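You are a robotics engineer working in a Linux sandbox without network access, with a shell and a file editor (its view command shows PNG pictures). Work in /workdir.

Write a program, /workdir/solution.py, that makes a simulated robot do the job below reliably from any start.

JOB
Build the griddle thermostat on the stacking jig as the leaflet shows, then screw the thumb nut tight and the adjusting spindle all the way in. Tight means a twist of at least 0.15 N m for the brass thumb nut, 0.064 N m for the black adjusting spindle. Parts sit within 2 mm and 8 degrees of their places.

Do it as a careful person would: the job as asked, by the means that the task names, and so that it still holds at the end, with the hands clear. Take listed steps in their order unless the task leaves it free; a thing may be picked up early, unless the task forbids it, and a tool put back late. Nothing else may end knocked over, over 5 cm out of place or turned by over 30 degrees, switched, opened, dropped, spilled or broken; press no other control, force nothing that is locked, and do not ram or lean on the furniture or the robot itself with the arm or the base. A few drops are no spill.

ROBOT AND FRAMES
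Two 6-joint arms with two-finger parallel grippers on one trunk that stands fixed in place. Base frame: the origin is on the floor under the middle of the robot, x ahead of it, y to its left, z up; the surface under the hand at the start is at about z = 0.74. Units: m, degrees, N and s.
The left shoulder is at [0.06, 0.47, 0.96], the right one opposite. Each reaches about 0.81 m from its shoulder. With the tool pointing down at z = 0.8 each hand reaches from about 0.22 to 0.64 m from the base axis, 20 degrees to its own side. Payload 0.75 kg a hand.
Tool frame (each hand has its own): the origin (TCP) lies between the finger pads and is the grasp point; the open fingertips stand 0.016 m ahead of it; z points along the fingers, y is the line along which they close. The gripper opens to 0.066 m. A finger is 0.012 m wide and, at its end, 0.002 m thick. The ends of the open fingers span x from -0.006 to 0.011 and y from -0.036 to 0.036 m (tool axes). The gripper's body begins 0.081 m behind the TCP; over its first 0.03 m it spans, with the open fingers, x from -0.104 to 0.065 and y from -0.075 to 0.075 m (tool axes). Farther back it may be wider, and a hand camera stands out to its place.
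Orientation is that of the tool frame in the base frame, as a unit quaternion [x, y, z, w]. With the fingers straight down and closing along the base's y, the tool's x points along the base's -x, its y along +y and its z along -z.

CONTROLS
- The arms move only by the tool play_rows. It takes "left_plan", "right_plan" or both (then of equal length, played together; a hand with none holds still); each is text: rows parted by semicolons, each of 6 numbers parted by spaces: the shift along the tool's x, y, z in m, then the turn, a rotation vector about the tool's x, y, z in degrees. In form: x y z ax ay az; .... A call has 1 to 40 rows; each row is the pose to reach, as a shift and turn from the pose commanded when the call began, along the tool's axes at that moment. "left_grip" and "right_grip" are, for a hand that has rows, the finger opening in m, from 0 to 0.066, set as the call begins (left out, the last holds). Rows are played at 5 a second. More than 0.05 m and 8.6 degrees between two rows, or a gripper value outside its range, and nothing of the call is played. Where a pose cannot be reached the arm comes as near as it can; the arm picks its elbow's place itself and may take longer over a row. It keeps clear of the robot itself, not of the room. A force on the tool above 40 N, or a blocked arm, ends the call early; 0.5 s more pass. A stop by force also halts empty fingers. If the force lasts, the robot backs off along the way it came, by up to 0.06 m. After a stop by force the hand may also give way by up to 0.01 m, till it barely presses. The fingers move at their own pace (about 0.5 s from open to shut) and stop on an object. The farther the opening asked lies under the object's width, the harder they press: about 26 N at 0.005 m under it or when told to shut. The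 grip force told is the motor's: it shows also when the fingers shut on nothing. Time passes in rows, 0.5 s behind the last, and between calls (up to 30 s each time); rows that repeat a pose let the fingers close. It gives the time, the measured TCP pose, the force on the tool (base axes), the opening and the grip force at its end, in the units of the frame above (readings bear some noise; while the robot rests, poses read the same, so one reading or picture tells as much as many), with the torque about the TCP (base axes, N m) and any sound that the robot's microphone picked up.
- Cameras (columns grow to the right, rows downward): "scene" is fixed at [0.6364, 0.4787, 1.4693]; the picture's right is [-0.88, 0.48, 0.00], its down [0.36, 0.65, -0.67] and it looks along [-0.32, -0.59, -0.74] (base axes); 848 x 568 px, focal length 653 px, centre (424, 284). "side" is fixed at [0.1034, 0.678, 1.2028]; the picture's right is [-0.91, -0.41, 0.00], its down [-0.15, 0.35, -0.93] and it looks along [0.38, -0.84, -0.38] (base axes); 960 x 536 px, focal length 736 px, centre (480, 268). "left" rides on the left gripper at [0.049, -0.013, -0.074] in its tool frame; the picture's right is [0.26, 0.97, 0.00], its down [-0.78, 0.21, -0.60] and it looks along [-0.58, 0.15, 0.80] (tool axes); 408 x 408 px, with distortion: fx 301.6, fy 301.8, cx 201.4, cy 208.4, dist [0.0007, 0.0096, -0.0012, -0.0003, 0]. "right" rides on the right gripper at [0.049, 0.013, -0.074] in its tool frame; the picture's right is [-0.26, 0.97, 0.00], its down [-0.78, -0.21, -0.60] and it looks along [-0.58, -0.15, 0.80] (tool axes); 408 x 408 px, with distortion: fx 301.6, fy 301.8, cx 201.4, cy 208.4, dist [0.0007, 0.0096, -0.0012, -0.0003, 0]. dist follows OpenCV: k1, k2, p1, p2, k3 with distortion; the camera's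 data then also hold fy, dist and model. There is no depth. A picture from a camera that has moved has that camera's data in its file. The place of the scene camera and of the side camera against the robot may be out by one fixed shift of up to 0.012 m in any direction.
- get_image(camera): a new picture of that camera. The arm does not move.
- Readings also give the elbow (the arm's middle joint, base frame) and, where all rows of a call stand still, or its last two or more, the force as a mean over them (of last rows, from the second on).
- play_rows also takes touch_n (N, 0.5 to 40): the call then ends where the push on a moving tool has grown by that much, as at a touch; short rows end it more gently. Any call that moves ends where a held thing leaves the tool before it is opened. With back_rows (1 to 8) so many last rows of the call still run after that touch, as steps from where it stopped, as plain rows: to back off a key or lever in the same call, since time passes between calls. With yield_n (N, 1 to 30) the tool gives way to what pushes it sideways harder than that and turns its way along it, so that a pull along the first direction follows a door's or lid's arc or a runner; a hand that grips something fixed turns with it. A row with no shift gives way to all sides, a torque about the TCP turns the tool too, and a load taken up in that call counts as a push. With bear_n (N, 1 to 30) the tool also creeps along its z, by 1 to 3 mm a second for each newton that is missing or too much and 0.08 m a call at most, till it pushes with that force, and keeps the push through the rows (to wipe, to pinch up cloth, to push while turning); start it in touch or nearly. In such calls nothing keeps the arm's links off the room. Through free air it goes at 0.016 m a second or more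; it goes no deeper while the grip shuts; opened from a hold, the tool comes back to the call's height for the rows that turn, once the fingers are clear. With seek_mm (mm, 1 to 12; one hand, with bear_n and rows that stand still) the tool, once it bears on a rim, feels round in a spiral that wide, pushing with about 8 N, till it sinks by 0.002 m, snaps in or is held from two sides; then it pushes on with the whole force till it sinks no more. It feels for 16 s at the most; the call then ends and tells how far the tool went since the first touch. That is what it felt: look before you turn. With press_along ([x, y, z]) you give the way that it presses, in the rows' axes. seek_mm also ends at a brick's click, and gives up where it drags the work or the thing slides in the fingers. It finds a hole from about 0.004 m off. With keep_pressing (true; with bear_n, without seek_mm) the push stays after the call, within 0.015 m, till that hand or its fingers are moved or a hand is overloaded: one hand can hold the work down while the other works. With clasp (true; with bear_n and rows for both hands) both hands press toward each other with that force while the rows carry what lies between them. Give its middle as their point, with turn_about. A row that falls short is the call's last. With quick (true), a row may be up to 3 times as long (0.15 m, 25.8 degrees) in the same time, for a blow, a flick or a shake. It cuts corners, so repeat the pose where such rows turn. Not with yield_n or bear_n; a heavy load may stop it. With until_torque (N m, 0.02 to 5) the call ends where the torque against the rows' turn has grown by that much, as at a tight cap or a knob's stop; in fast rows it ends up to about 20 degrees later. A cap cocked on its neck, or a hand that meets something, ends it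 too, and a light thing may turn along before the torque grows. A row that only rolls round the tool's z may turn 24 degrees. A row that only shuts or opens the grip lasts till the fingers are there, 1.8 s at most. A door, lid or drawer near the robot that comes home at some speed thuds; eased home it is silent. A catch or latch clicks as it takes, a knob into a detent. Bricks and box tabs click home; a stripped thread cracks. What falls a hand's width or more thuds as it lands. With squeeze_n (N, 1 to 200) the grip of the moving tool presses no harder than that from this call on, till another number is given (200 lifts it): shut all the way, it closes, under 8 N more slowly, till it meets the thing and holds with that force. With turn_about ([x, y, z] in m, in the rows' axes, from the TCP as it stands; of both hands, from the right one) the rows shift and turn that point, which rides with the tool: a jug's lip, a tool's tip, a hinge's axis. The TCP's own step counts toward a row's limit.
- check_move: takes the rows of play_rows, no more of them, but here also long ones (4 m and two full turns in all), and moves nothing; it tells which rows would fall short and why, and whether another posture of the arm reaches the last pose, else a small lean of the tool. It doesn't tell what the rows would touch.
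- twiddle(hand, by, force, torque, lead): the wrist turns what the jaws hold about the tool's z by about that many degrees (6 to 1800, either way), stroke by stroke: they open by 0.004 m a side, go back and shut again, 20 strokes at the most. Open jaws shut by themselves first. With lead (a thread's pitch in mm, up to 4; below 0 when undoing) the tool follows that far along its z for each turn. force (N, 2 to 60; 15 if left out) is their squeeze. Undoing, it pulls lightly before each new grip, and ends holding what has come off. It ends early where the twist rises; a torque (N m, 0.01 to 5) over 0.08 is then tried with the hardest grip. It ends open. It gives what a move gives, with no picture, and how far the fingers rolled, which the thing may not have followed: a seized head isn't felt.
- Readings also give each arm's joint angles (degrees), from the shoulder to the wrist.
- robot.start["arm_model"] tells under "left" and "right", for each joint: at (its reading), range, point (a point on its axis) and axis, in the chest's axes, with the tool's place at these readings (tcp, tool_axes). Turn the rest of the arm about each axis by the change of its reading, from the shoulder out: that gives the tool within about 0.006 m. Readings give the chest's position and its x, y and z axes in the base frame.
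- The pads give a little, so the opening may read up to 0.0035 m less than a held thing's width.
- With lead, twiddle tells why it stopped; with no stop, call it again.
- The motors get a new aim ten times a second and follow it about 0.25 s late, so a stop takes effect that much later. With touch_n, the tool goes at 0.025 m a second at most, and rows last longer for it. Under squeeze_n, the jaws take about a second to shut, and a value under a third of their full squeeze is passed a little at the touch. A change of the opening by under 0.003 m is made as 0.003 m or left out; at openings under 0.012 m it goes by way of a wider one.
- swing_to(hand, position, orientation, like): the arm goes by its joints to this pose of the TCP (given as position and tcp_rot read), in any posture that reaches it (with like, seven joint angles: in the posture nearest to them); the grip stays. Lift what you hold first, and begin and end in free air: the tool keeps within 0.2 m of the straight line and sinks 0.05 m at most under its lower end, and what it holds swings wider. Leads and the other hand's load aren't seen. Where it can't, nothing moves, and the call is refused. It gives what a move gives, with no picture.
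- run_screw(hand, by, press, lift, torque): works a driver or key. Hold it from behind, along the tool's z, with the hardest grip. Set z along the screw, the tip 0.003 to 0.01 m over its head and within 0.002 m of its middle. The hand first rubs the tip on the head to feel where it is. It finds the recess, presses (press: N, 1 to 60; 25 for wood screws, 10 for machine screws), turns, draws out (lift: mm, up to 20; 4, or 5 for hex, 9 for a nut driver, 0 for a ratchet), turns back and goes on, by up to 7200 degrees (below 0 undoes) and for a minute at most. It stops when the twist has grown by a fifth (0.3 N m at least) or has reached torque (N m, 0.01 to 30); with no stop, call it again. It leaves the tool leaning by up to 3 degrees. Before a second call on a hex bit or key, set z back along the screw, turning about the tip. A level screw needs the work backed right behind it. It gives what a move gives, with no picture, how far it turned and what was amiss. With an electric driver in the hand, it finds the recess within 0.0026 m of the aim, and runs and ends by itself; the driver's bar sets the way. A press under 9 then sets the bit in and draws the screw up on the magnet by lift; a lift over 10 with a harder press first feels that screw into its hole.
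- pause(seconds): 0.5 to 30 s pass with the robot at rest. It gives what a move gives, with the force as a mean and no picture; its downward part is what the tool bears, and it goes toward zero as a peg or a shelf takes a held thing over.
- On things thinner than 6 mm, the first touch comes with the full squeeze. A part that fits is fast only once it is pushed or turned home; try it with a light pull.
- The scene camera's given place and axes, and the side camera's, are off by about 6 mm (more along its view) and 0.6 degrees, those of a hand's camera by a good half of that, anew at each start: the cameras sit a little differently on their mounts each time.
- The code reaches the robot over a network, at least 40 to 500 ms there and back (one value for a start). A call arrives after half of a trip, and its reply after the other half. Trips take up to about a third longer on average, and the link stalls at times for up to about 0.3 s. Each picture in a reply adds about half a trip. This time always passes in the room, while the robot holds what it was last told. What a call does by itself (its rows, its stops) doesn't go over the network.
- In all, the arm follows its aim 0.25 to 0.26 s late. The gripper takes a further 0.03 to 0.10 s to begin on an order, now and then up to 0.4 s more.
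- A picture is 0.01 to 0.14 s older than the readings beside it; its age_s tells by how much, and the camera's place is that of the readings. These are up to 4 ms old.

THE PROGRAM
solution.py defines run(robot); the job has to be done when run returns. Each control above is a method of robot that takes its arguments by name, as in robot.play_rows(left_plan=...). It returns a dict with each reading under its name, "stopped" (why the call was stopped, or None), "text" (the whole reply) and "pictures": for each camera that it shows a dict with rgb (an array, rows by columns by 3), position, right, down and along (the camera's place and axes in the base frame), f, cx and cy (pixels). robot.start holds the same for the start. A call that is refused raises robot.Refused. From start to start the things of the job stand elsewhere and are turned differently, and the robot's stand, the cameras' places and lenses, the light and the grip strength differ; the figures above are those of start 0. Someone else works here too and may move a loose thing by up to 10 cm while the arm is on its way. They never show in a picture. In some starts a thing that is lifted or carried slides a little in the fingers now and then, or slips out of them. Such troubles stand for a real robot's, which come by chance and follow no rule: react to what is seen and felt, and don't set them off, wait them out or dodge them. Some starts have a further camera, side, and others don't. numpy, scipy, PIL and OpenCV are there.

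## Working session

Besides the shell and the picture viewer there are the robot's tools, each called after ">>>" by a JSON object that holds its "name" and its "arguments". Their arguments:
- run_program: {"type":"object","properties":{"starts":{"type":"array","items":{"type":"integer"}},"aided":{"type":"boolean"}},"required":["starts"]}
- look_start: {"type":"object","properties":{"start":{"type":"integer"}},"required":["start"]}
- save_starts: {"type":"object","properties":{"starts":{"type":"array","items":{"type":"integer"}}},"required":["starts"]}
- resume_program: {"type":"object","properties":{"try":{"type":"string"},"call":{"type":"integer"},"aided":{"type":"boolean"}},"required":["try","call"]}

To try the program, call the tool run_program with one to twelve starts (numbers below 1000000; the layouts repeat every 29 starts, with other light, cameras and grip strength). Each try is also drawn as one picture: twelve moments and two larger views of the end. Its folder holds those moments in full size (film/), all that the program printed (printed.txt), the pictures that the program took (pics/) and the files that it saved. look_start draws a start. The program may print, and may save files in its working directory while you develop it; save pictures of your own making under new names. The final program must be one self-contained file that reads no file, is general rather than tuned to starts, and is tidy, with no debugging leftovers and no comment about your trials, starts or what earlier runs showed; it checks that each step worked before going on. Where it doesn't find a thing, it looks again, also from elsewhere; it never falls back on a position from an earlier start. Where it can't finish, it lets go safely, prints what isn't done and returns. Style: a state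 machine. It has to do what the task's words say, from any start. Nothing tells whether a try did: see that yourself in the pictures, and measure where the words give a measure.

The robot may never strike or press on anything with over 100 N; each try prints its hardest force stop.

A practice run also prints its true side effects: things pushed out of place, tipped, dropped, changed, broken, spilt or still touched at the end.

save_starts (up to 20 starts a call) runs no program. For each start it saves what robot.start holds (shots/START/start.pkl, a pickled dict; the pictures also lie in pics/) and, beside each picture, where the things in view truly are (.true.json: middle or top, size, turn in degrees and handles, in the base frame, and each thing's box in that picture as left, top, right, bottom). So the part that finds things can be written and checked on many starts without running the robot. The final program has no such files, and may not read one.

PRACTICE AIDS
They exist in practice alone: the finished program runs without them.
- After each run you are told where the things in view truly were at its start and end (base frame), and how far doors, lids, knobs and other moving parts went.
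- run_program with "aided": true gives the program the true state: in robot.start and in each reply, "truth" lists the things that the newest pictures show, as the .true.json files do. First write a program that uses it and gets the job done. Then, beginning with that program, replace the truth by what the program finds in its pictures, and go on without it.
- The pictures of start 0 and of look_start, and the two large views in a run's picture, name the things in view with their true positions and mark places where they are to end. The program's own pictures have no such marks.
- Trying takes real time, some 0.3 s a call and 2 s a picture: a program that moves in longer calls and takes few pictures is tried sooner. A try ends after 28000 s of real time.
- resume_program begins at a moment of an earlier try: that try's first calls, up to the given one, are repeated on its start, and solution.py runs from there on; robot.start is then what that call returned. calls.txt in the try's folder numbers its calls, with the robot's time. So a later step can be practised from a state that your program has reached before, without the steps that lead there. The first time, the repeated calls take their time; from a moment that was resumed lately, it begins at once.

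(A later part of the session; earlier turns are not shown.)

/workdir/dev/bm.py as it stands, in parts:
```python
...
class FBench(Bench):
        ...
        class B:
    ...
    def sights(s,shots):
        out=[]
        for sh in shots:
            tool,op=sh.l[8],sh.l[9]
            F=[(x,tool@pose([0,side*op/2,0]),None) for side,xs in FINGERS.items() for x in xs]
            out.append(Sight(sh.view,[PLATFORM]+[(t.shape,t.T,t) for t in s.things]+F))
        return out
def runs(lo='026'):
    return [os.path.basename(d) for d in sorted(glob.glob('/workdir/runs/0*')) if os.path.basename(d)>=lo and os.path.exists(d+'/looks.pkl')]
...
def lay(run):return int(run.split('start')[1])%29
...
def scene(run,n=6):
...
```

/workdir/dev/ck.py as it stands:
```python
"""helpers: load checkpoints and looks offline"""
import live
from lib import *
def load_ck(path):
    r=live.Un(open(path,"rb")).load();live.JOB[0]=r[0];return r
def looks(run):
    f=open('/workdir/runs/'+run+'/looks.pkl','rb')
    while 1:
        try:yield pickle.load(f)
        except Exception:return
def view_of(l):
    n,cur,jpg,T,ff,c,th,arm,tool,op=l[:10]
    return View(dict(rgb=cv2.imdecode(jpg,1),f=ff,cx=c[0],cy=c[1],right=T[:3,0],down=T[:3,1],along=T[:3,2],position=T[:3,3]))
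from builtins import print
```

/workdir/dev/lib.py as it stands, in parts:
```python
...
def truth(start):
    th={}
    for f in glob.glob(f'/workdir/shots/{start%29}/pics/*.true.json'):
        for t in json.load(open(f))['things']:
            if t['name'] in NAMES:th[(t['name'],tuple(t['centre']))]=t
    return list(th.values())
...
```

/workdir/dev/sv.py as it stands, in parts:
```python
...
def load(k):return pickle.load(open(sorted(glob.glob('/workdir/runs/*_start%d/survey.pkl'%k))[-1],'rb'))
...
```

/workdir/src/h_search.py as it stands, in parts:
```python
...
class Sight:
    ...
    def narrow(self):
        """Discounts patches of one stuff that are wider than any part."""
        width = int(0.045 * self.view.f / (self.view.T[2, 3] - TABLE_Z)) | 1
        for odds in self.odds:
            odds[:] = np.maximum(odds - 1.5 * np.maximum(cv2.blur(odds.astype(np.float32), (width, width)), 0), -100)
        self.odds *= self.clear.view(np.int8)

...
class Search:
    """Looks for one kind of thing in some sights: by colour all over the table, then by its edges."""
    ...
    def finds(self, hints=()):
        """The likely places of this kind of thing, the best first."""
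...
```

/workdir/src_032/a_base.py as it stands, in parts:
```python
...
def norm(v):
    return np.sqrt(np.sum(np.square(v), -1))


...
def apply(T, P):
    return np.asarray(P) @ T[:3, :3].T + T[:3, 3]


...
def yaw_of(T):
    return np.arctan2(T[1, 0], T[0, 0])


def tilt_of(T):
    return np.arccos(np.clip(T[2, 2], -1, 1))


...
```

View /workdir/v/a.png

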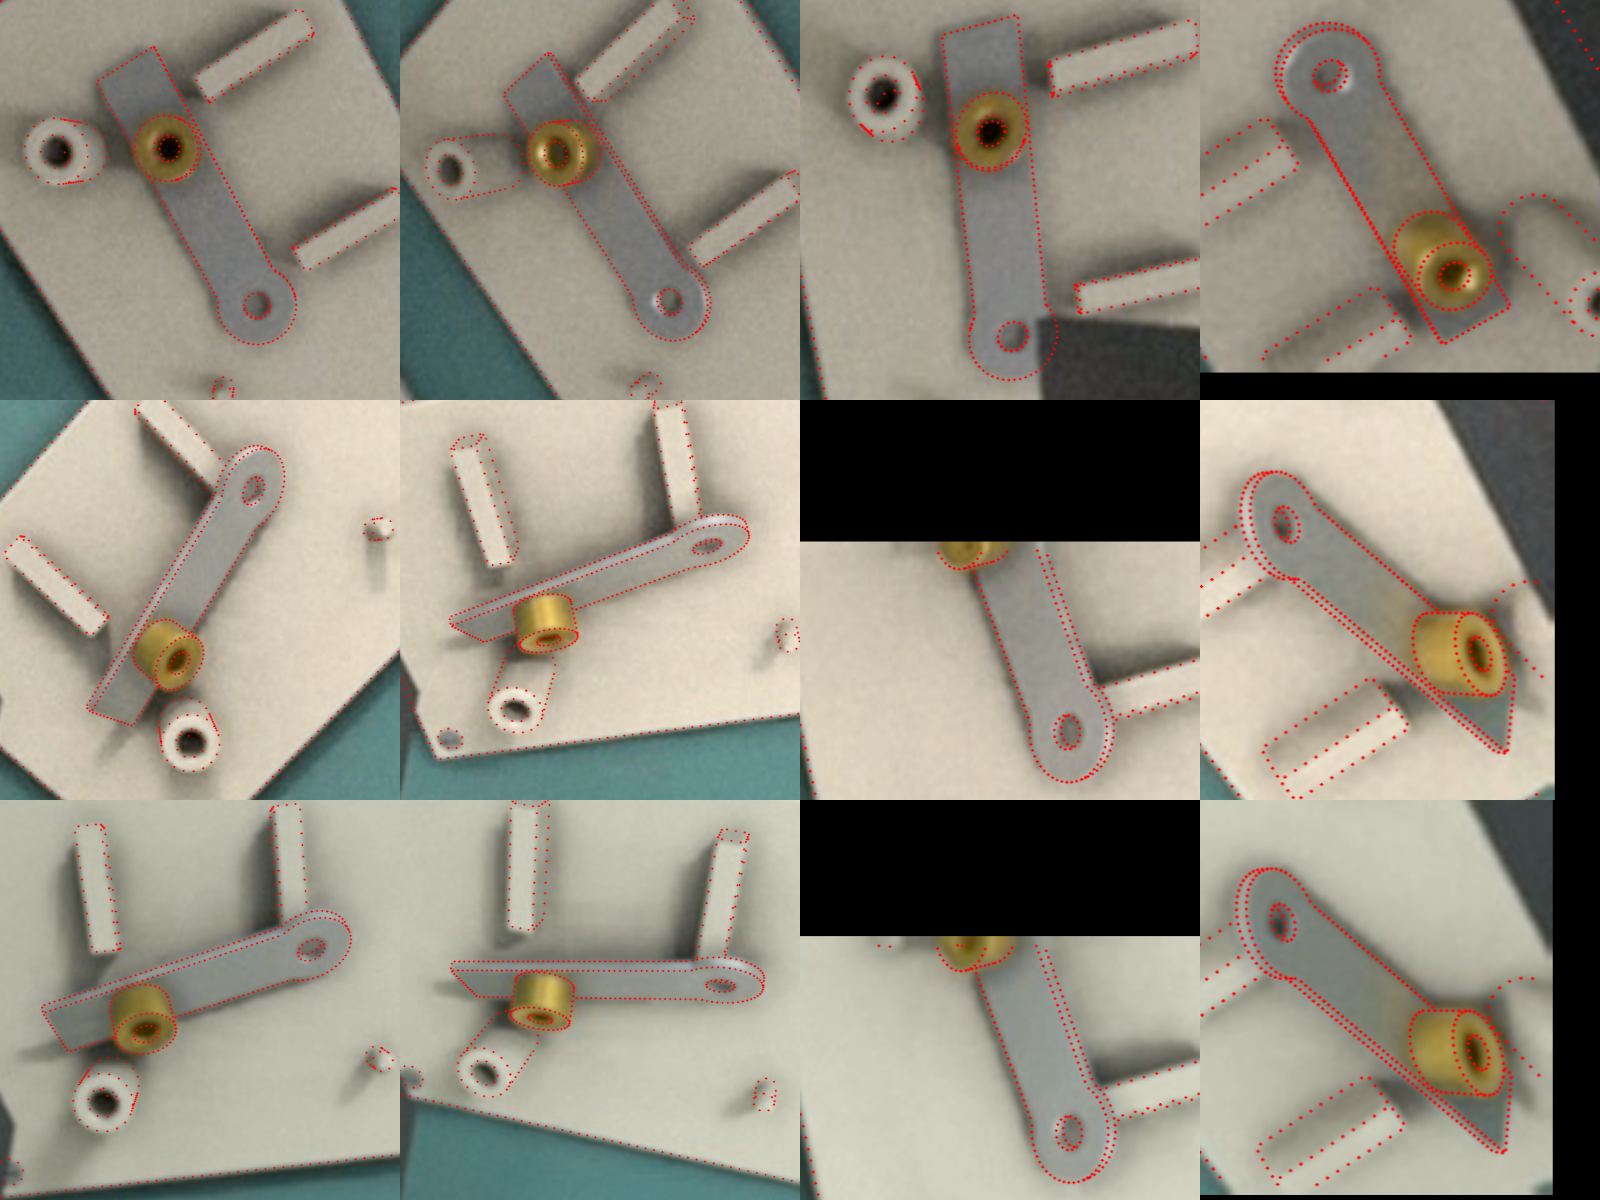

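```bash
cd /workdir/dev && cat > t53.py <<'E'
"""scores of true and false finds"""
from bm import *
R=runs()[::-1];part=sys.argv[1];R=R[int(part[0])::int(part[2])]
out=[]
for run in R:
    try:B,shots,d,th=scene(run)
    except Exception:continue
    S=B.sights(shots)
    for x in S:x.narrow()
    tr=[(NAMES[t['name']],np.array(t['centre'])+d,t['tilt']) for t in truth(lay(run))]
    for kind in dict.fromkeys(x.kind for x in STEPS):
        for f in Search(kind,S,B.things,B.random).finds():
            c=apply(f.T,SHAPES[kind].centre);k2,c2,tl=min(tr,key=lambda t:norm(t[1]-c))
            out.append((run,kind,k2,norm((c2-c)[:2]),tilt_of(f.T)/DEG,tl,f.colour,f.edges,f.worth,c,yaw_of(f.T)/DEG))
    pickle.dump(out,open('/tmp/sc%s.pkl'%part[0],'wb'));print(run,flush=True)
E
export OPENBLAS_NUM_THREADS=1; (python3 t53.py 0/2 > /tmp/s0.txt 2>&1 &); (python3 t53.py 1/2 > /tmp/s1.txt 2>&1 &); sleep 560; cat /tmp/s0.txt /tmp/s1.txt | wc -l
```

```text
23
```

```bash
cd /workdir && cat src/g_plan.py
```

```text
# ---------------------------------------------------------------- choosing grips

TIP = np.array([3.4, 0.4, 16]) * MM
DOWN = np.diag([-1.0, 1.0, -1.0])
JAW = Block((-22.6, 19.5), (6, 26.5), (-40, 16), BLACK, top=((-1.5, 8.3), (0, 1.5)))
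JAW_ROOT = Block((-24, 27), (6, 42), (-81, -40), BLACK)
# The rail, the camera blocks on its two sides, and the wrist.
BODY = (Block((-38, 38), (-77, 77), (-108, -74), BLACK), Block((-104, -30), (-28, 28), (-150, -92), BLACK),
        Block((30, 68), (-30, 30), (-100, -70), BLACK, top=((38, 58), (-30, 30))),
        Block((-45, 45), (-45, 45), (-230, -108), BLACK))
HOUSING = np.concatenate([P for block in BODY for P, _, _ in block.edges(0.06)] + [block.rim for block in BODY])
JAW_END = np.concatenate([P[P[:, 2] > 0.008] for P, _, _ in JAW.edges(0.002)] + [JAW.rim[1::2]]) + [0, TIP[1], 0]
PICK_PLAY, RELEASE_PLAY = 9 * MM, 6 * MM
# The heights over its seat at which a part that is well on its way may be let go, in mm.
LET_GO = {'bimetal': (0, 4, 8, 12), 'brass': (0, 4, 7), 'copper': (0, 2), 'ring': (0, 3), 'tube': (0, 6)}


class Grip:
    """A way to hold a part: the tool's pose in the part's frame, and the width between the jaws."""

    def __init__(self, T, width, worth=0.0):
        self.T, self.width, self.worth = T, width, worth


def grip_at(point, turn, lean, width, worth=0.0, beyond=0.0):
    """The grip whose fingertips lie at a point of the part, or beyond it. The hand leans about the jaws' line."""
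    R = rot_z(turn * DEG) @ rot_y(lean * DEG) @ DOWN
    return Grip(pose((np.array(point) + R[:, 2] * beyond) * MM - R @ TIP, R), width * MM, worth)


LEANS = [s * a for a in (0, 8, 14, 20, 25, 30, 35, 40, 45, 50, 55) for s in (1, -1)][1:]
SIDEWAYS = [s * a for a in range(65, 126, 10) for s in (1, -1)]
OVERHEAD = range(135, 226, 15)


def corner_drop(lean):
    """How far the lowest corner of a leaning fingertip lies under its middle, in mm."""
    return 4.9 * abs(np.sin(lean * DEG))


def reach_past(lean):
    """How far past a round rim's axis a leaning fingertip must reach so as not to squeeze it out, in mm."""
    return np.clip(-lean / 9, -3.6, 3.6)


def edge_grips(places, thick, under):
    """Grips on a strip's edges, with the fingers reaching more or less far past it, from above and from below."""
    depths = ((3, 0), (2.1, 1), (1.4, 3))
    return ([grip_at((x, 0, corner_drop(lean) - depth), turn, lean, 16, worth - loss)
             for x, worth in places for depth, loss in depths for turn in (0, 180) for lean in LEANS]
            + [grip_at((x, 0, thick + depth - corner_drop(lean)), turn, lean, 16, -loss)
               for x in under for depth, loss in depths for turn in (0, 180) for lean in OVERHEAD])


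def eye_grips():
    """Grips across the round end of a strip, which let the hand come from aslant."""
    return [grip_at(rot_z(turn * DEG) @ (reach_past(lean), 0, corner_drop(lean) - 3), turn, lean, 20, -2)
            for turn in np.add.outer((0, 180), (-25, -13, 13, 25)).ravel() for lean in LEANS]


def knob_grips(x, foot, top, width, worth, turns=range(0, 360, 15)):
    """Grips on something that stands up from a strip."""
    return [grip_at((x, 0, foot + 0.9 + corner_drop(lean)), turn, lean, width, worth - max(corner_drop(lean) - 2, 0))
            for turn in turns for lean in LEANS if foot + corner_drop(lean) < top - 3.7]


def tab_grips(x):
    return knob_grips(x, 1.1, 11, 1.1, -3, (90, 270)) + knob_grips(x, 1.1, 11, 10, -6, (0, 180))


def round_grips(height, centre, width, leans=()):
    """Grips on a round part: from above with the fingertips at this height, and from other sides past its centre."""
    return ([grip_at((reach_past(lean) * corner_drop(lean) / 5, 0, max(height, corner_drop(lean) + 0.5)), 0, lean, width)
             for lean in LEANS]
            + [grip_at((0, 0, centre), 0, lean, width, -1, min(3.5, width * 0.2)) for lean in leans])


NEAR_HOLE = ((11, -0.5), (14, 0), (17, -0.5))
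GRIPS = {
    'bracket': [grip_at((0, 0, 20), turn, lean, 6) for turn in range(0, 360, 15) for lean in LEANS]
    + [grip_at((0, 0, 20), turn, lean, 6, -2, 2.5) for turn in (90, 270) for lean in SIDEWAYS],
    'bimetal': edge_grips(NEAR_HOLE + ((27, -0.5),), 1.2, (30, 35)) + eye_grips() + knob_grips(44, 1.2, 9, 7, -5),
    'brass': edge_grips(NEAR_HOLE + ((27, -0.5),), 1.1, (30, 36)) + eye_grips() + tab_grips(-34.45),
    'copper': edge_grips(NEAR_HOLE + ((21, -1.5),), 1.1, (30, 36)) + eye_grips() + tab_grips(-25.45),
    'bridge': edge_grips(((13, 0), (17, 0), (22, -0.5), (27, -1.5)), 2.4, (30, 37, 44, 51, 58))
    + eye_grips() + knob_grips(44, 2.4, 11.6, 14.6, -3)
    + [grip_at((44, 0, 8.2), turn, lean, 14.6, -5, 2.5) for turn in (90, 270) for lean in (65, 75, -65, -75)],
    'tube': round_grips(14, 15, 11.8, SIDEWAYS) + [grip_at((0, 0, 15), 0, lean, 11.8, -2.5, 0.6) for lean in SIDEWAYS],
    'ring': round_grips(3.2, 4, 22),
    'nut': round_grips(6, 8, 23.6, OVERHEAD),
    'spindle': round_grips(28, 30, 25, SIDEWAYS + list(OVERHEAD)),
}
PUSHES = [grip_at((0, 0, corner_drop(lean)), turn, lean, 0) for turn in range(0, 360, 15) for lean in LEANS]


def hand_room(tool, opening, cloud):
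    """The least gaps of the fingers and of the rest of the hand to a cloud, and of the fingers to the table."""
    Q = apply(inv(tool), cloud)
    half = np.c_[Q[:, 0], np.abs(Q[:, 1] - TIP[1]) - opening / 2, Q[:, 2]]
    fingers = JAW.depth(half[norm(half) < 0.07]).min(initial=1)
    rest = min([JAW_ROOT.depth(half).min(initial=1)] + [block.depth(Q[Q[:, 2] < -0.04]).min(initial=1) for block in BODY])
    tips = JAW.rim + [0, opening / 2, 0]
    return fingers, rest, apply(tool, np.r_[tips, tips * [1, -1, 1]])[:, 2].min() - TABLE_Z


def housing_room(tools):
    """How far the hand's housing keeps from the table and from the robot's platform."""
    P = spread_over(tools, HOUSING)
    return np.minimum(P[..., 2] - TABLE_Z, np.maximum(P[..., 0] - PLATFORM_X, P[..., 2] - PLATFORM_Z)).min(-1)


def cloud_of(things, near, radius=0.25):
    P = np.concatenate([apply(t.T, np.r_[t.shape.skin, t.shape.P[::2]]) for t in things])
    rim = np.linspace([PLATFORM_X, -0.6, PLATFORM_Z], [PLATFORM_X, 0.6, PLATFORM_Z], 150)
    P = np.r_[P, rim, rim - 0.03 * UP, rim - 0.06 * UP]
    return P[norm(P[:, :2] - near[:2]) < radius]


def like_poses(kind, T):
    """The poses in which a part looks the same as at T. Those of a lying one have its y axis nearly level."""
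    if kind not in ROUND:
        return np.array([T])
    if abs(T[2, 2]) > 0.95:
        spins = np.arange(0, 360, 10) * DEG
    else:
        spins = np.arctan2(T[2, 1], T[2, 0]) + np.add.outer((0, 180), (0, 12, -12, 24, -24, 36, -36)).ravel() * DEG
    found = [T @ pose(R=rot_z(a)) for a in spins]
    if kind in TWO_ENDED:
        found += [S @ pose(2 * SHAPES[kind].centre, DOWN) for S in found]
    return np.array(found)


def reach_score(arm, tools):
    """How well the arm gets to these poses from above, and how well its camera sees then: about 0 at best."""
    above = tools.copy()
    above[..., 2, 3] += 0.07
    ease = np.minimum(arm.ease(tools), arm.ease(above))
    lean = np.arccos(np.clip(-tools[..., 2, 2], -1, 1)) / DEG
    score = (np.minimum(ease - 14, 0) * 0.6 - lean / 24 - np.maximum(lean - 55, 0) / 2
             + 0.5 * (tools[..., 2, 0] > 0.05) - 8 * tools[..., 2, 1] ** 2)
    score[(ease < 4) | (lean > 68)] = -np.inf
    room = housing_room(tools[score > -np.inf]) / MM
    score[score > -np.inf] += np.where(room > 6, np.minimum(room - 20, 0) * 0.4, -np.inf)
    return score


def room_score(tool, opening, cloud):
    """About 0 where the hand has ample room, and very low where it would brush against something."""
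    fingers, rest, table = np.min([hand_room(shifted(tool, h * MM * UP), opening, cloud) for h in (2, 14)], 0) / MM
    if fingers < -1.5 or rest < 2 or table < 1.2:
        return -np.inf
    return min(fingers - 4, 0) * 1.5 + min(rest - 20, 0) * 0.4 - 15 * (fingers < 0.8 or rest < 6 or table < 1.8)


def pinch_score(tool, width, things):
    """0 where the fingertips can shut to this width without meeting other things."""
    P = JAW_END + [0, width / 2, 0]
    P = apply(tool, np.r_[P, P * [1, -1, 1] + [0, 2 * TIP[1], 0]])
    return 10 * min([0] + [t.shape.depth(apply(inv(t.T), P)).min() / MM + 0.5 for t in things
                           if norm(apply(t.T, t.shape.centre) - P[0]) < t.shape.reach + 0.03])


class Stance:
    """How well each arm can use each grip on a part at one place, or lifted over it, with this play of the jaws."""

    def __init__(self, arms, kind, T, others, grips=None, play=PICK_PLAY, lifts=(0,)):
        self.arms, self.grips, self.play, poses = arms, grips or GRIPS[kind], play, like_poses(kind, T)
        self.poses = np.array([shifted(S, lift * MM * UP) for lift in lifts for S in poses])
        self.tools = self.poses @ np.array([g.T for g in self.grips])[:, None]
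        self.scores = np.array([reach_score(arm, self.tools) for arm in arms]) - 0.4 * np.repeat(lifts, len(poses))
        self.others, self.cloud, self.checked = others, None, set()

    def check(self, arm, grip):
        """Takes the hand's room into the best score of this arm and grip. False if it was in already."""
        at = grip, self.scores[arm, grip].argmax()
        if at in self.checked:
            return False
        if self.cloud is None:
            self.cloud = cloud_of(self.others, self.poses[0, :3, 3])
        self.checked.add(at)
        tool, width = self.tools[at], self.grips[grip].width
        room = room_score(tool, width + self.play, self.cloud)
        self.scores[(slice(None),) + at] += room if room == -np.inf else room + pinch_score(tool, width, self.others)
        return True


def at_seat(arms, kind, goal, others, grips=None):
    return Stance(arms, kind, goal, others, grips, RELEASE_PLAY, LET_GO.get(kind, (0,)))


class Carry:
    """The best arm and grip for taking a part through some stances, with its pose at the first and the last."""

    def __init__(self, *stances, floor=-np.inf):
        worth = np.array([g.worth for g in stances[0].grips])
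        while True:
            total = sum(s.scores.max(2) for s in stances) + worth
            at = np.unravel_index(total.argmax(), total.shape)
            self.score = total[at]
            if self.score <= floor or not any(s.check(*at) for s in stances[::-1]):
                break
        self.arm, self.grip = stances[0].arms[at[0]], stances[0].grips[at[1]]
        self.start, self.to = (s.poses[s.scores[at].argmax()] for s in (stances[0], stances[-1]))
        self.route = 'goal'


def resting_places(part, others, goal):
    """Poses where the part could be laid down, each with its cost: on the rack's rails, then on free table.

    One that lies askew may also be set down as it is, to settle by itself.
    """
    usual, like = RESTS[part.kind][0], rest_like(part.kind, part.T)
    rests = [(usual, 0)] + [(like, 0)] * (like is not usual)
    if abs(tilt_of(part.T) - tilt_of(like)) > 20 * DEG and part.kind not in TWO_ENDED:
        rests.append((shifted(part.T, UP * (TABLE_Z - apply(part.T, part.shape.P)[:, 2].min())), 6))
    for rack in (t for t in others if t.kind == 'rack' and part.kind in ('bimetal', 'brass')):
        for T in (rack.T @ pose(np.array([-35, y, 17]) * MM) for y in (-42, 0, 42)):
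            if all(t.shape.depth(apply(inv(t.T) @ T, part.shape.P)).min() > 0.012 for t in others if not t.fixed):
                yield 1, T
    cloud = cloud_of(others, goal, 1)[::3, :2]
    spots = np.array(list(itertools.product(np.arange(0.27, 0.6, 0.04), np.arange(-0.4, 0.41, 0.04))))
    detours = 10 * norm(spots - goal[:2]) + 5 * norm(spots - part.T[:2, 3])
    for detour, (x, y) in zip(np.sort(detours), spots[detours.argsort()]):
        near = cloud[norm(cloud - (x, y)) < 0.09]
        for rest, risk in rests:
            for yaw in range(0, 1 if part.kind in ROUND and abs(rest[2, 2]) > 0.95 else 360, 30):
                T = pose(R=rot_z(yaw * DEG)) @ rest
                T[:2, 3] += (x, y) - apply(T, part.shape.centre)[:2]
                if not len(near) or norm(apply(T, part.shape.P[::12])[:, None, :2] - near).min() > 0.024:
                    yield detour + risk, T


def by_the_table(arms, part, begin, end, best, good=-12.0):
    """A better way than the best so far, on which the part is laid down and taken anew, if there is one."""
    places = resting_places(part, end.others, end.poses[0, :3, 3])
    floor = best.score
    ceiling = Carry(begin).score + Carry(end).score - 8 if floor < good else floor
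    for count, (detour, T) in enumerate(places):
        if floor >= min(good - count / 25, ceiling) or count > 500:
            break
        cost = 4 + detour
        there = Stance(begin.arms, part.kind, T, end.others, begin.grips, RELEASE_PLAY, (0, 2))
        first = Carry(begin, there, floor=floor + cost)
        if first.score > floor + cost:
            rest = floor + cost - first.score
            second = Carry(Stance(arms, part.kind, T, end.others), end, floor=rest)
            if second.score > rest:
                floor, best, first.route = first.score + second.score - cost, first, 'table'
    return best


def plan_carry(arms, part, goal, things, direct=True, shunned=()):
    """How to take the part toward its goal: straight there, by the table, or by the other hand. None if no way."""
    others = [t for t in things if t is not part]
    begin, end = Stance(arms, part.kind, part.T, others), at_seat(arms, part.kind, goal, others)
    begin.scores -= 4 * np.array([shunned.count(g) for g in begin.grips])[:, None]
    if part.kind not in TWO_ENDED and part.T[2, 2] < -0.6:
        best = Carry(begin)
        best.route = 'hand'
    else:
        best = Carry(begin, end)
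        if not direct:
            best.score = -np.inf
        best = by_the_table(arms, part, begin, end, best)
    return best if best.score > -np.inf else None


class Holding(Stance):
    """A part as it lies in a hand."""

    def __init__(self, part, width):
        self.arms, self.grips, self.poses = [part.holder], [Grip(inv(part.own), width)], np.array([part.T])
        self.scores = np.zeros((1, 1, 1))

    def check(self, arm, grip):
        return False


def plan_placing(arms, part, width, goal, things, direct=True):
    """Where to take a part that is in a hand: to its goal or, failing that, to the table. None if nowhere."""
    others, begin = [t for t in things if t is not part], Holding(part, width)
    best = Carry(begin, at_seat(begin.arms, part.kind, goal, others, begin.grips))
    if not direct:
        best.score = -np.inf
    best = by_the_table(arms, part, begin, at_seat(arms, part.kind, goal, others), best, -16.0)
    return best if best.score > -np.inf else None


def plan_handover(taker, part, width, goal, things):
    """The other hand's grip on a held part, and the part's pose in the air for the change of hands."""
    giver, held = part.holder, inv(part.own)
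    fingers = [apply(held @ pose([0, side * width / 2, 0]), np.r_[s.skin, s.P]) for side in FINGERS for s in FINGERS[side]]
    cloud = np.concatenate(fingers + [apply(held, HOUSING)])
    end = at_seat([taker], part.kind, goal, [t for t in things if t is not part])
    worth = np.array([g.worth - 20 * (g.T[2, 2] > -0.5) for g in end.grips]) + np.maximum(end.scores[0].max(1), -10)
    spins = [pose(R=rot_z(a * DEG)) for a in range(0, 360 if part.kind in ROUND else 1, 45)]
    airs = np.tile(np.eye(4), (3000, 1, 1))
    airs[:, :3, :3] = Rotation.random(len(airs), random_state=0).as_matrix()
    airs[:, :3, 3] = np.random.default_rng(0).uniform((0.32, -0.08, 0.93), (0.44, 0.08, 1.02), (len(airs), 3))

    def comfort(arm, T):
        tools = airs @ np.array([T, T @ pose([0, 0, -0.07])])[:, None]
        toward = -arm.side * tools[0, :, 1, 2]
        return np.minimum(np.minimum(arm.ease(tools), (housing_room(tools) - 0.015) / MM).min(0), 25) + 10 * toward

    giving, found = comfort(giver, held), []
    for k in np.argsort(-worth):
        for T in (S @ end.grips[k].T for S in spins):
            gaps = [hand_room(T @ pose([0, 0, -h]), end.grips[k].width + PICK_PLAY, cloud)[:2] for h in (0, 0.02)]
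            if np.min(gaps) > 5 * MM:
                both_arms = np.minimum(giving, comfort(taker, T))
                found.append((worth[k] + 0.5 * both_arms.max(), Grip(T, end.grips[k].width), airs[both_arms.argmax()]))
        if len(found) > 15:
            break
    return max(found, key=lambda f: f[0])[1:] if found else (None, None)


def plan_push(arms, part, things, random, distance=0.045):
    """How shut fingers best push a part into the open, as a carry of the point that they touch. None if no way."""
    others, P = [t for t in things if t is not part], apply(part.T, part.shape.P)
    level = max(P[:, 2].min() + 2.5 * MM, P[:, 2].mean() - 2 * MM)
    high, found = P[P[:, 2] > level], []
    aim = np.r_[high[:, :2].mean(0), level]
    for way, across, _ in (rot_z(a).T for a in np.arange(0, 360, 20) * DEG):
        swept = P + way * np.linspace(0, distance, 10)[1:, None, None]
        gaps = np.min([t.shape.depth(apply(inv(t.T), swept)).min(1) for t in others if t.fixed], 0)
        rear = ((high - aim) @ way)[np.abs((high - aim) @ across) < 4 * MM].min(initial=1)
        for back in (0.006, 0.016) if gaps.min() > -1.5 * MM and rear < 1 else ():
            places = [pose(aim + way * d) for d in rear + np.r_[-back, np.linspace(0, distance, 7)]]
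            push = Carry(*(Stance(arms, None, T, others if k else things, PUSHES, play=0) for k, T in enumerate(places)))
            push.score += 200 * min(gaps[-1], 0.05) - 5 * way[0] + random.normal(0, 2)
            found.append(push)
    return max((push for push in found if push.score > -np.inf), key=lambda push: push.score, default=None)


class Strokes:
    """The arm, grip and arc with which an upright round part is best turned about its axis."""

    def __init__(self, arms, kind, axis, height, things):
        self.axis, self.score = axis, -np.inf
        width, cloud = GRIPS[kind][0].width / MM, cloud_of(things, axis[:3, 3])
        angles = np.arange(0, 720, 3) * DEG
        spins = np.array([axis @ pose(R=rot_z(a)) for a in angles])
        found = []
        for arm, lean in itertools.product(arms, LEANS):
            grip = grip_at((-6 * np.sin(lean * DEG), 0, height), 0, lean, width)
            ease = np.where(housing_room(spins @ grip.T) > 0.012, arm.ease(spins @ grip.T), -90)
            smooth = np.r_[np.abs(np.diff(arm.joints_for(spins @ grip.T), axis=0)).max(1) < 14 * DEG, False]
            for margin in (12, 9, 7, 5):
                good = np.r_[False, (ease > margin) & smooth, False]
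                for a, b in zip(*(np.flatnonzero(np.diff(good.astype(int)) == d) for d in (1, -1))):
                    spare = max(b - a - 48, 0) // 2
                    arc = angles[a + spare:b - spare]
                    if len(arc) > 5 and arc[0] < 2 * np.pi:
                        worth = 10 * np.log(len(arc) - 2) + 0.9 * margin - abs(lean) / 20 + (lean < 0)
                        found.append((worth, arm, grip, arc))
        for worth, arm, grip, arc in sorted(found, key=lambda f: -f[0])[:40]:
            room = min(room_score(axis @ pose(R=rot_z(a)) @ grip.T, grip.width + PICK_PLAY, cloud)
                       for a in np.linspace(arc[0], arc[-1], 5)) if worth > self.score else 0
            if worth + room > self.score:
                self.score, self.arm, self.grip, self.opening = worth + room, arm, grip, grip.width + PICK_PLAY
                self.arc = np.linspace(arc[-1], arc[0], len(arc) // 2 + 1)
        if self.score == -np.inf:
            raise Stuck('no room to turn the %s' % kind)

    def tools(self, origin):
        """The tool's poses along the arc, for the part's origin at this point."""
        return np.array([pose(origin, self.axis[:3, :3] @ rot_z(a)) @ self.grip.T for a in self.arc])


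def camera_aimed(arm, target, distance, slant, around, roll):
    """The tool's pose from which its camera shows the target in the clear part of the picture."""
    R = rot_z(around) @ rot_y(slant) @ DOWN @ rot_z(roll) @ rot_x(-12 * DEG)
    eye = target + rot_z(around) @ rot_y(slant) @ UP * distance
    return pose(eye, R) @ inv(arm.mount)
```

```bash
sleep 570; cat /tmp/s0.txt /tmp/s1.txt | wc -l
```

```text
49
```

```bash
cd /workdir/dev && cat > t54.py <<'E'
import pickle,numpy as np,collections
O=sum([pickle.load(open('/tmp/sc%d.pkl'%k,'rb')) for k in(0,1)],[])
G=collections.defaultdict(list)
for o in O:G[o[0],o[1]].append(o)
ROUND=('tube','ring','nut','spindle')
for kind in('bracket','bimetal','tube','ring','brass','copper','bridge','nut','spindle'):
    T=[];F=[];E=[];miss=0
    for (run,k),v in G.items():
        if k!=kind:continue
        t=[o for o in v if o[2]==kind and o[3]<.005]
        if t:
            b=max(t,key=lambda o:o[8]);T.append((b[7],b[6],run[4:],b[4],b[5]))
        else:miss+=1
        f=[o for o in v if o[2]!=kind and o[3]<.04]
        if f:b=max(f,key=lambda o:o[8]);F.append((b[7],b[6],b[2]))
        f=[o for o in v if o[3]>=.04]
        if f:b=max(f,key=lambda o:o[8]);E.append((b[7],b[6],np.round(b[9]*1e3)))
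    T.sort();F.sort(reverse=True,key=lambda x:x[0]);E.sort(reverse=True,key=lambda x:x[0])
    print(kind,'miss',miss,'n',len(T),'median e %.2f c %.2f'%(np.median([t[0] for t in T]),np.median([t[1] for t in T])))
    print('  true low ',' '.join('%.2f/%.2f(%s)'%(t[0],t[1],t[2][5:]) for t in T[:9]))
    print('  wrong tilt',[(t[2],round(t[3]),t[4]) for t in T if kind not in ROUND and abs(t[3]-t[4])>20])
    print('  on other ',' '.join('%.2f/%.2f(%s)'%t for t in F[:8]))
    print('  on nothing',' '.join('%.2f/%.2f%s'%t for t in E[:5]))
E
python3 t54.py
```

```text
bracket miss 5 n 44 median e 0.72 c 0.61
  true low  0.31/0.39(97) 0.32/0.33(39) 0.35/0.59(102) 0.47/0.42(100) 0.58/0.61(60) 0.61/0.50(33) 0.64/0.62(93) 0.64/0.73(75) 0.65/0.45(155)
  wrong tilt []
  on other  0.36/0.28(bridge) 0.33/0.38(bridge) 0.31/0.47(bridge) 0.29/0.25(bridge) 0.29/0.34(bridge) 0.27/-0.01(spindle) 0.27/0.49(bridge) 0.25/0.30(bridge)
  on nothing 0.31/0.33[234. 342. 761.] 0.29/0.28[619.  74. 762.] 0.29/0.39[620.  73. 762.] 0.18/0.04[497. -60. 765.] 0.16/0.05[493. -58. 765.]
bimetal miss 14 n 35 median e 0.77 c 0.80
  true low  0.43/0.71(101) 0.66/0.70(155) 0.68/0.81(162) 0.69/0.84(90) 0.70/0.80(34) 0.70/0.79(152) 0.72/0.77(181) 0.72/0.81(97) 0.72/0.78(106)
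  wrong tilt []
  on other  0.63/0.67(bracket) 0.62/0.55(bracket) 0.61/0.56(bracket) 0.61/0.65(bracket) 0.60/0.68(bracket) 0.59/0.64(bracket) 0.59/0.71(bracket) 0.59/0.70(bracket)
  on nothing 
tube miss 1 n 48 median e 0.75 c 0.57
  true low  0.62/0.41(181) 0.65/0.47(94) 0.65/0.74(37) 0.66/0.48(123) 0.66/0.65(93) 0.68/0.76(106) 0.69/0.46(210) 0.69/0.69(84) 0.71/0.64(158)
  wrong tilt []
  on other  0.51/0.26(copper) 0.49/0.19(copper) 0.47/0.11(copper) 0.45/0.06(copper) 0.44/0.13(copper) 0.41/0.04(copper) 0.40/0.03(copper) 0.38/0.25(copper)
  on nothing 
ring miss 0 n 49 median e 0.88 c 0.73
  true low  0.83/0.77(70) 0.85/0.71(155) 0.85/0.69(152) 0.86/0.71(97) 0.86/0.71(90) 0.86/0.77(106) 0.86/0.78(158) 0.86/0.76(157) 0.86/0.70(210)
  wrong tilt []
  on other  0.35/0.29(bridge) 0.34/0.41(bracket) 0.33/0.68(bracket) 0.33/0.49(bracket) 0.33/0.46(bracket) 0.33/0.48(bridge) 0.32/0.44(bridge) 0.32/0.43(bracket)
  on nothing 0.18/0.27[415. 127. 760.]
brass miss 0 n 49 median e 0.74 c 0.77
  true low  0.66/0.77(37) 0.69/0.76(115) 0.70/0.77(34) 0.70/0.81(181) 0.70/0.74(162) 0.70/0.77(97) 0.70/0.72(106) 0.71/0.77(155) 0.71/0.76(76)
  wrong tilt []
  on other  
  on nothing 
copper miss 0 n 49 median e 0.81 c 0.73
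  true low  0.73/0.75(34) 0.74/0.77(155) 0.74/0.78(102) 0.74/0.71(75) 0.74/0.78(160) 0.74/0.77(162) 0.74/0.80(97) 0.75/0.61(118) 0.76/0.78(115)
  wrong tilt []
  on other  0.28/0.23(nut)
  on nothing 
bridge miss 13 n 36 median e 0.65 c 0.54
  true low  0.25/0.37(100) 0.40/0.41(110) 0.47/0.44(129) 0.50/0.40(181) 0.52/0.46(158) 0.53/0.61(102) 0.55/0.37(152) 0.55/0.56(75) 0.57/0.48(84)
  wrong tilt [('start100', 98, 0), ('start110', 142, 0), ('start129', 168, 0)]
  on other  0.58/0.63(bracket) 0.56/0.66(bracket) 0.56/0.70(bracket) 0.55/0.68(bracket) 0.55/0.78(bracket) 0.54/0.78(bracket) 0.52/0.66(bracket) 0.52/0.70(bracket)
  on nothing 0.19/0.48[254. 326. 749.]
nut miss 22 n 27 median e 0.79 c 0.69
  true low  0.41/0.75(62) 0.45/0.68(69) 0.68/0.61(104) 0.72/0.70(181) 0.75/0.70(39) 0.76/0.75(90) 0.77/0.67(159) 0.78/0.65(97) 0.78/0.71(102)
  wrong tilt []
  on other  0.43/0.66(brass) 0.37/0.77(brass) 0.36/0.62(brass) 0.33/0.78(brass) 0.33/0.54(bridge) 0.33/0.52(brass) 0.32/0.77(brass) 0.32/0.79(brass)
  on nothing 
spindle miss 0 n 49 median e 0.60 c 0.62
  true low  0.37/0.42(115) 0.45/0.57(75) 0.47/0.54(39) 0.48/0.53(104) 0.50/0.57(152) 0.50/0.77(90) 0.50/0.62(155) 0.52/0.64(37) 0.52/0.61(102)
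  wrong tilt []
  on other  0.39/0.12(bracket) 0.38/0.14(bracket) 0.37/0.21(bracket) 0.36/0.15(bracket) 0.34/0.22(bracket) 0.33/0.21(bracket) 0.33/0.10(bracket) 0.33/0.28(bracket)
  on nothing 0.22/0.42[216.   1. 749.] -0.63/0.55[ 722. -415.  749.]
```

```bash
cd /workdir/dev && export OPENBLAS_NUM_THREADS=1; python3 t49.py 029_start97:bracket 026_start39:bracket > /tmp/a.txt & python3 t49.py 028_start102:bracket 028_start100:bracket > /tmp/b.txt; wait; cat /tmp/a.txt /tmp/b.txt; python3 - <<'E'
import pickle,collections
O=sum([pickle.load(open('/tmp/sc%d.pkl'%k,'rb')) for k in(0,1)],[])
have={o[0] for o in O if o[1]=='bracket' and o[2]=='bracket' and o[3]<.005}
print({o[0] for o in O}-have)
E
python3 - <<'E'
from lib import *
for k in GRIPS:
    s=SHAPES[k]
    for rest in RESTS[k][:1]:
      for stuff in np.unique(s.skin_stuff):
        skin=s.skin[s.skin_stuff==stuff]
        print(k,stuff,'share %.2f'%(len(skin)/len(s.skin)),skin[norm(skin - (skin.mean(0) + rest[2, :3] * s.reach * 0.2)).argmin()]*1e3,'reach %.0f'%(s.reach*1e3))
E
```

```text
029_start97:bracket true [591.96  39.14 762.  ] y-128 t0 rate 1.34 seen 11 from true: c0.38 e0.67 | c0.39 e0.51
    stuff 0 [614.66  64.81 762.  ] y50 t0 r1.55 d34 y53 c0.51 e0.43 | y53 c0.51 e0.43
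    stuff 0 [597.34  43.19 762.  ] y-130 t0 r1.41 d7 y-127 c0.48 e0.32 | y-128 c0.47 e0.32
    stuff 0 [590.66  32.81 762.  ] y50 t0 r1.26 d6 y53 c0.38 e0.31 | y51 c0.38 e0.21
    stuff 0 [ 508.56 -281.95  778.  ] y110 t0 r1.11 d332 
    stuff 0 [ 499.44 -258.05  778.  ] y-70 t0 r1.07 d311 
    stuff 0 [606.53  31.83 750.55] y50 t90 r0.50 d16 y50 c0.10 e0.18 | y43 c0.15 e0.13
    stuff 0 [615.35  43.1  750.55] y-130 t90 r0.48 d24 y-128 c0.17 e0.15 | y-128 c0.09 e0.15
    stuff 0 [ 484.27 -265.3   750.55] y-70 t90 r0.48 d323 
026_start39:bracket true [592.77  40.32 762.  ] y-127 t0 rate 1.05 seen 10 from true: c0.36 e0.55 | c0.35 e0.57
    stuff 0 [601.34  51.19 762.  ] y-130 t0 r1.23 d14 y-127 c0.43 e0.36 | y-128 c0.44 e0.37
    stuff 0 [614.66  64.81 762.  ] y50 t0 r1.18 d33 y53 c0.39 e0.43 | y53 c0.38 e0.42
    stuff 0 [ 503.44 -262.05  778.  ] y-70 t0 r1.15 d315 
    stuff 0 [590.66  36.81 762.  ] y50 t0 r0.97 d4 y53 c0.33 e0.32 | y53 c0.34 e0.31
    stuff 0 [ 508.56 -281.95  778.  ] y110 t0 r0.93 d333 
    stuff 0 [ 488.27 -269.3   750.55] y-70 t90 r0.43 d327 
    stuff 0 [ 499.09 -292.04  750.55] y110 t90 r0.29 d345 
    stuff 0 [ 527.87 -274.89  750.55] y120 t90 r0.26 d322 
028_start102:bracket true [243.85 -85.35 762.  ] y-51 t0 rate 0.80 seen 2 from true: c0.48 e0.73 | c0.50 e0.73
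    stuff 0 [245.19 -87.34 762.  ] y140 t0 r0.71 d2 y130 c0.62 e0.34 | y130 c0.62 e0.34
    stuff 0 [232.2  -71.53 762.  ] y-50 t0 r0.71 d18 y-51 c0.55 e0.36 | y-51 c0.53 e0.42
    stuff 0 [233.47 -92.17 750.55] y130 t90 r0.51 d12 y134 c0.37 e0.22 | y131 c0.34 e0.24
    stuff 0 [224.65 -80.9  750.55] y-50 t90 r0.49 d20 y-51 c0.31 e0.17 | y-49 c0.34 e0.17
    stuff 0 [ 491.   -281.78  778.  ] y-90 t0 r0.45 d316 
    stuff 0 [226.25 -57.35 762.  ] y120 t0 r0.43 d33 y129 c0.57 e0.55 | y129 c0.57 e0.47
    stuff 0 [209.47 -64.17 750.55] y130 t90 r0.23 d40 
    stuff 0 [196.65 -48.9  750.55] y-50 t90 r0.19 d60 
028_start100:bracket true [373.18 255.32 762.  ] y-104 t0 rate 0.82 seen 1 from true: c0.64 e0.50 | c0.61 e0.54
    stuff 0 [376.76 257.89 762.  ] y-100 t0 r0.44 d4 y-104 c0.63 e0.51 | y-104 c0.56 e0.55
    stuff 0 [377.56 254.74 762.  ] y70 t0 r0.41 d4 y74 c0.45 e0.31 | y74 c0.40 e0.28
    stuff 0 [383.24 290.11 762.  ] y80 t0 r0.36 d36 
    stuff 0 [364.53 281.21 750.55] y-100 t90 r0.27 d27 y-93 c0.14 e0.12 | y-105 c0.61 e0.21
    stuff 0 [506.1   10.39 758.55] y-120 t90 r0.20 d279 
    stuff 0 [496.27 -22.7  758.55] y70 t90 r0.12 d304 
    stuff 0 [391.47 246.79 750.55] y80 t90 r0.11 d20 y81 c0.10 e0.19 | y78 c0.40 e0.11
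    stuff 0 [441.   177.78 778.  ] y90 t0 r0.09 d103 
{'032_start210', '028_start94', '029_start123', '032_start181', '031_start152'}
bracket 0 share 1.00 [26.22 -1.    2.5 ] reach 52
bimetal 3 share 0.09 [44.6   0.35  9.  ] reach 31
bimetal 7 share 0.91 [19.  -1.   1.2] reach 31
brass 0 share 0.04 [44.6   0.35  4.8 ] reach 44
brass 1 share 0.96 [ 7.  -1.   1.1] reach 44
copper 0 share 0.05 [47.36  0.99 -0.95] reach 39
copper 2 share 0.95 [11.  -1.   1.1] reach 39
bridge 0 share 0.84 [25.78 -1.    2.4 ] reach 39
bridge 1 share 0.16 [39.62  1.   11.6 ] reach 39
tube 4 share 1.00 [ 3.79  4.52 15.  ] reach 14
ring 3 share 1.00 [4.62 4.62 8.  ] reach 12
nut 1 share 1.00 [-2.83  2.83 13.  ] reach 13
spindle 0 share 0.19 [-4.36 -0.   18.  ] reach 22
spindle 3 share 0.04 [-2.4   0.    4.17] reach 22
spindle 5 share 0.76 [-3.04  0.   36.  ] reach 22
```

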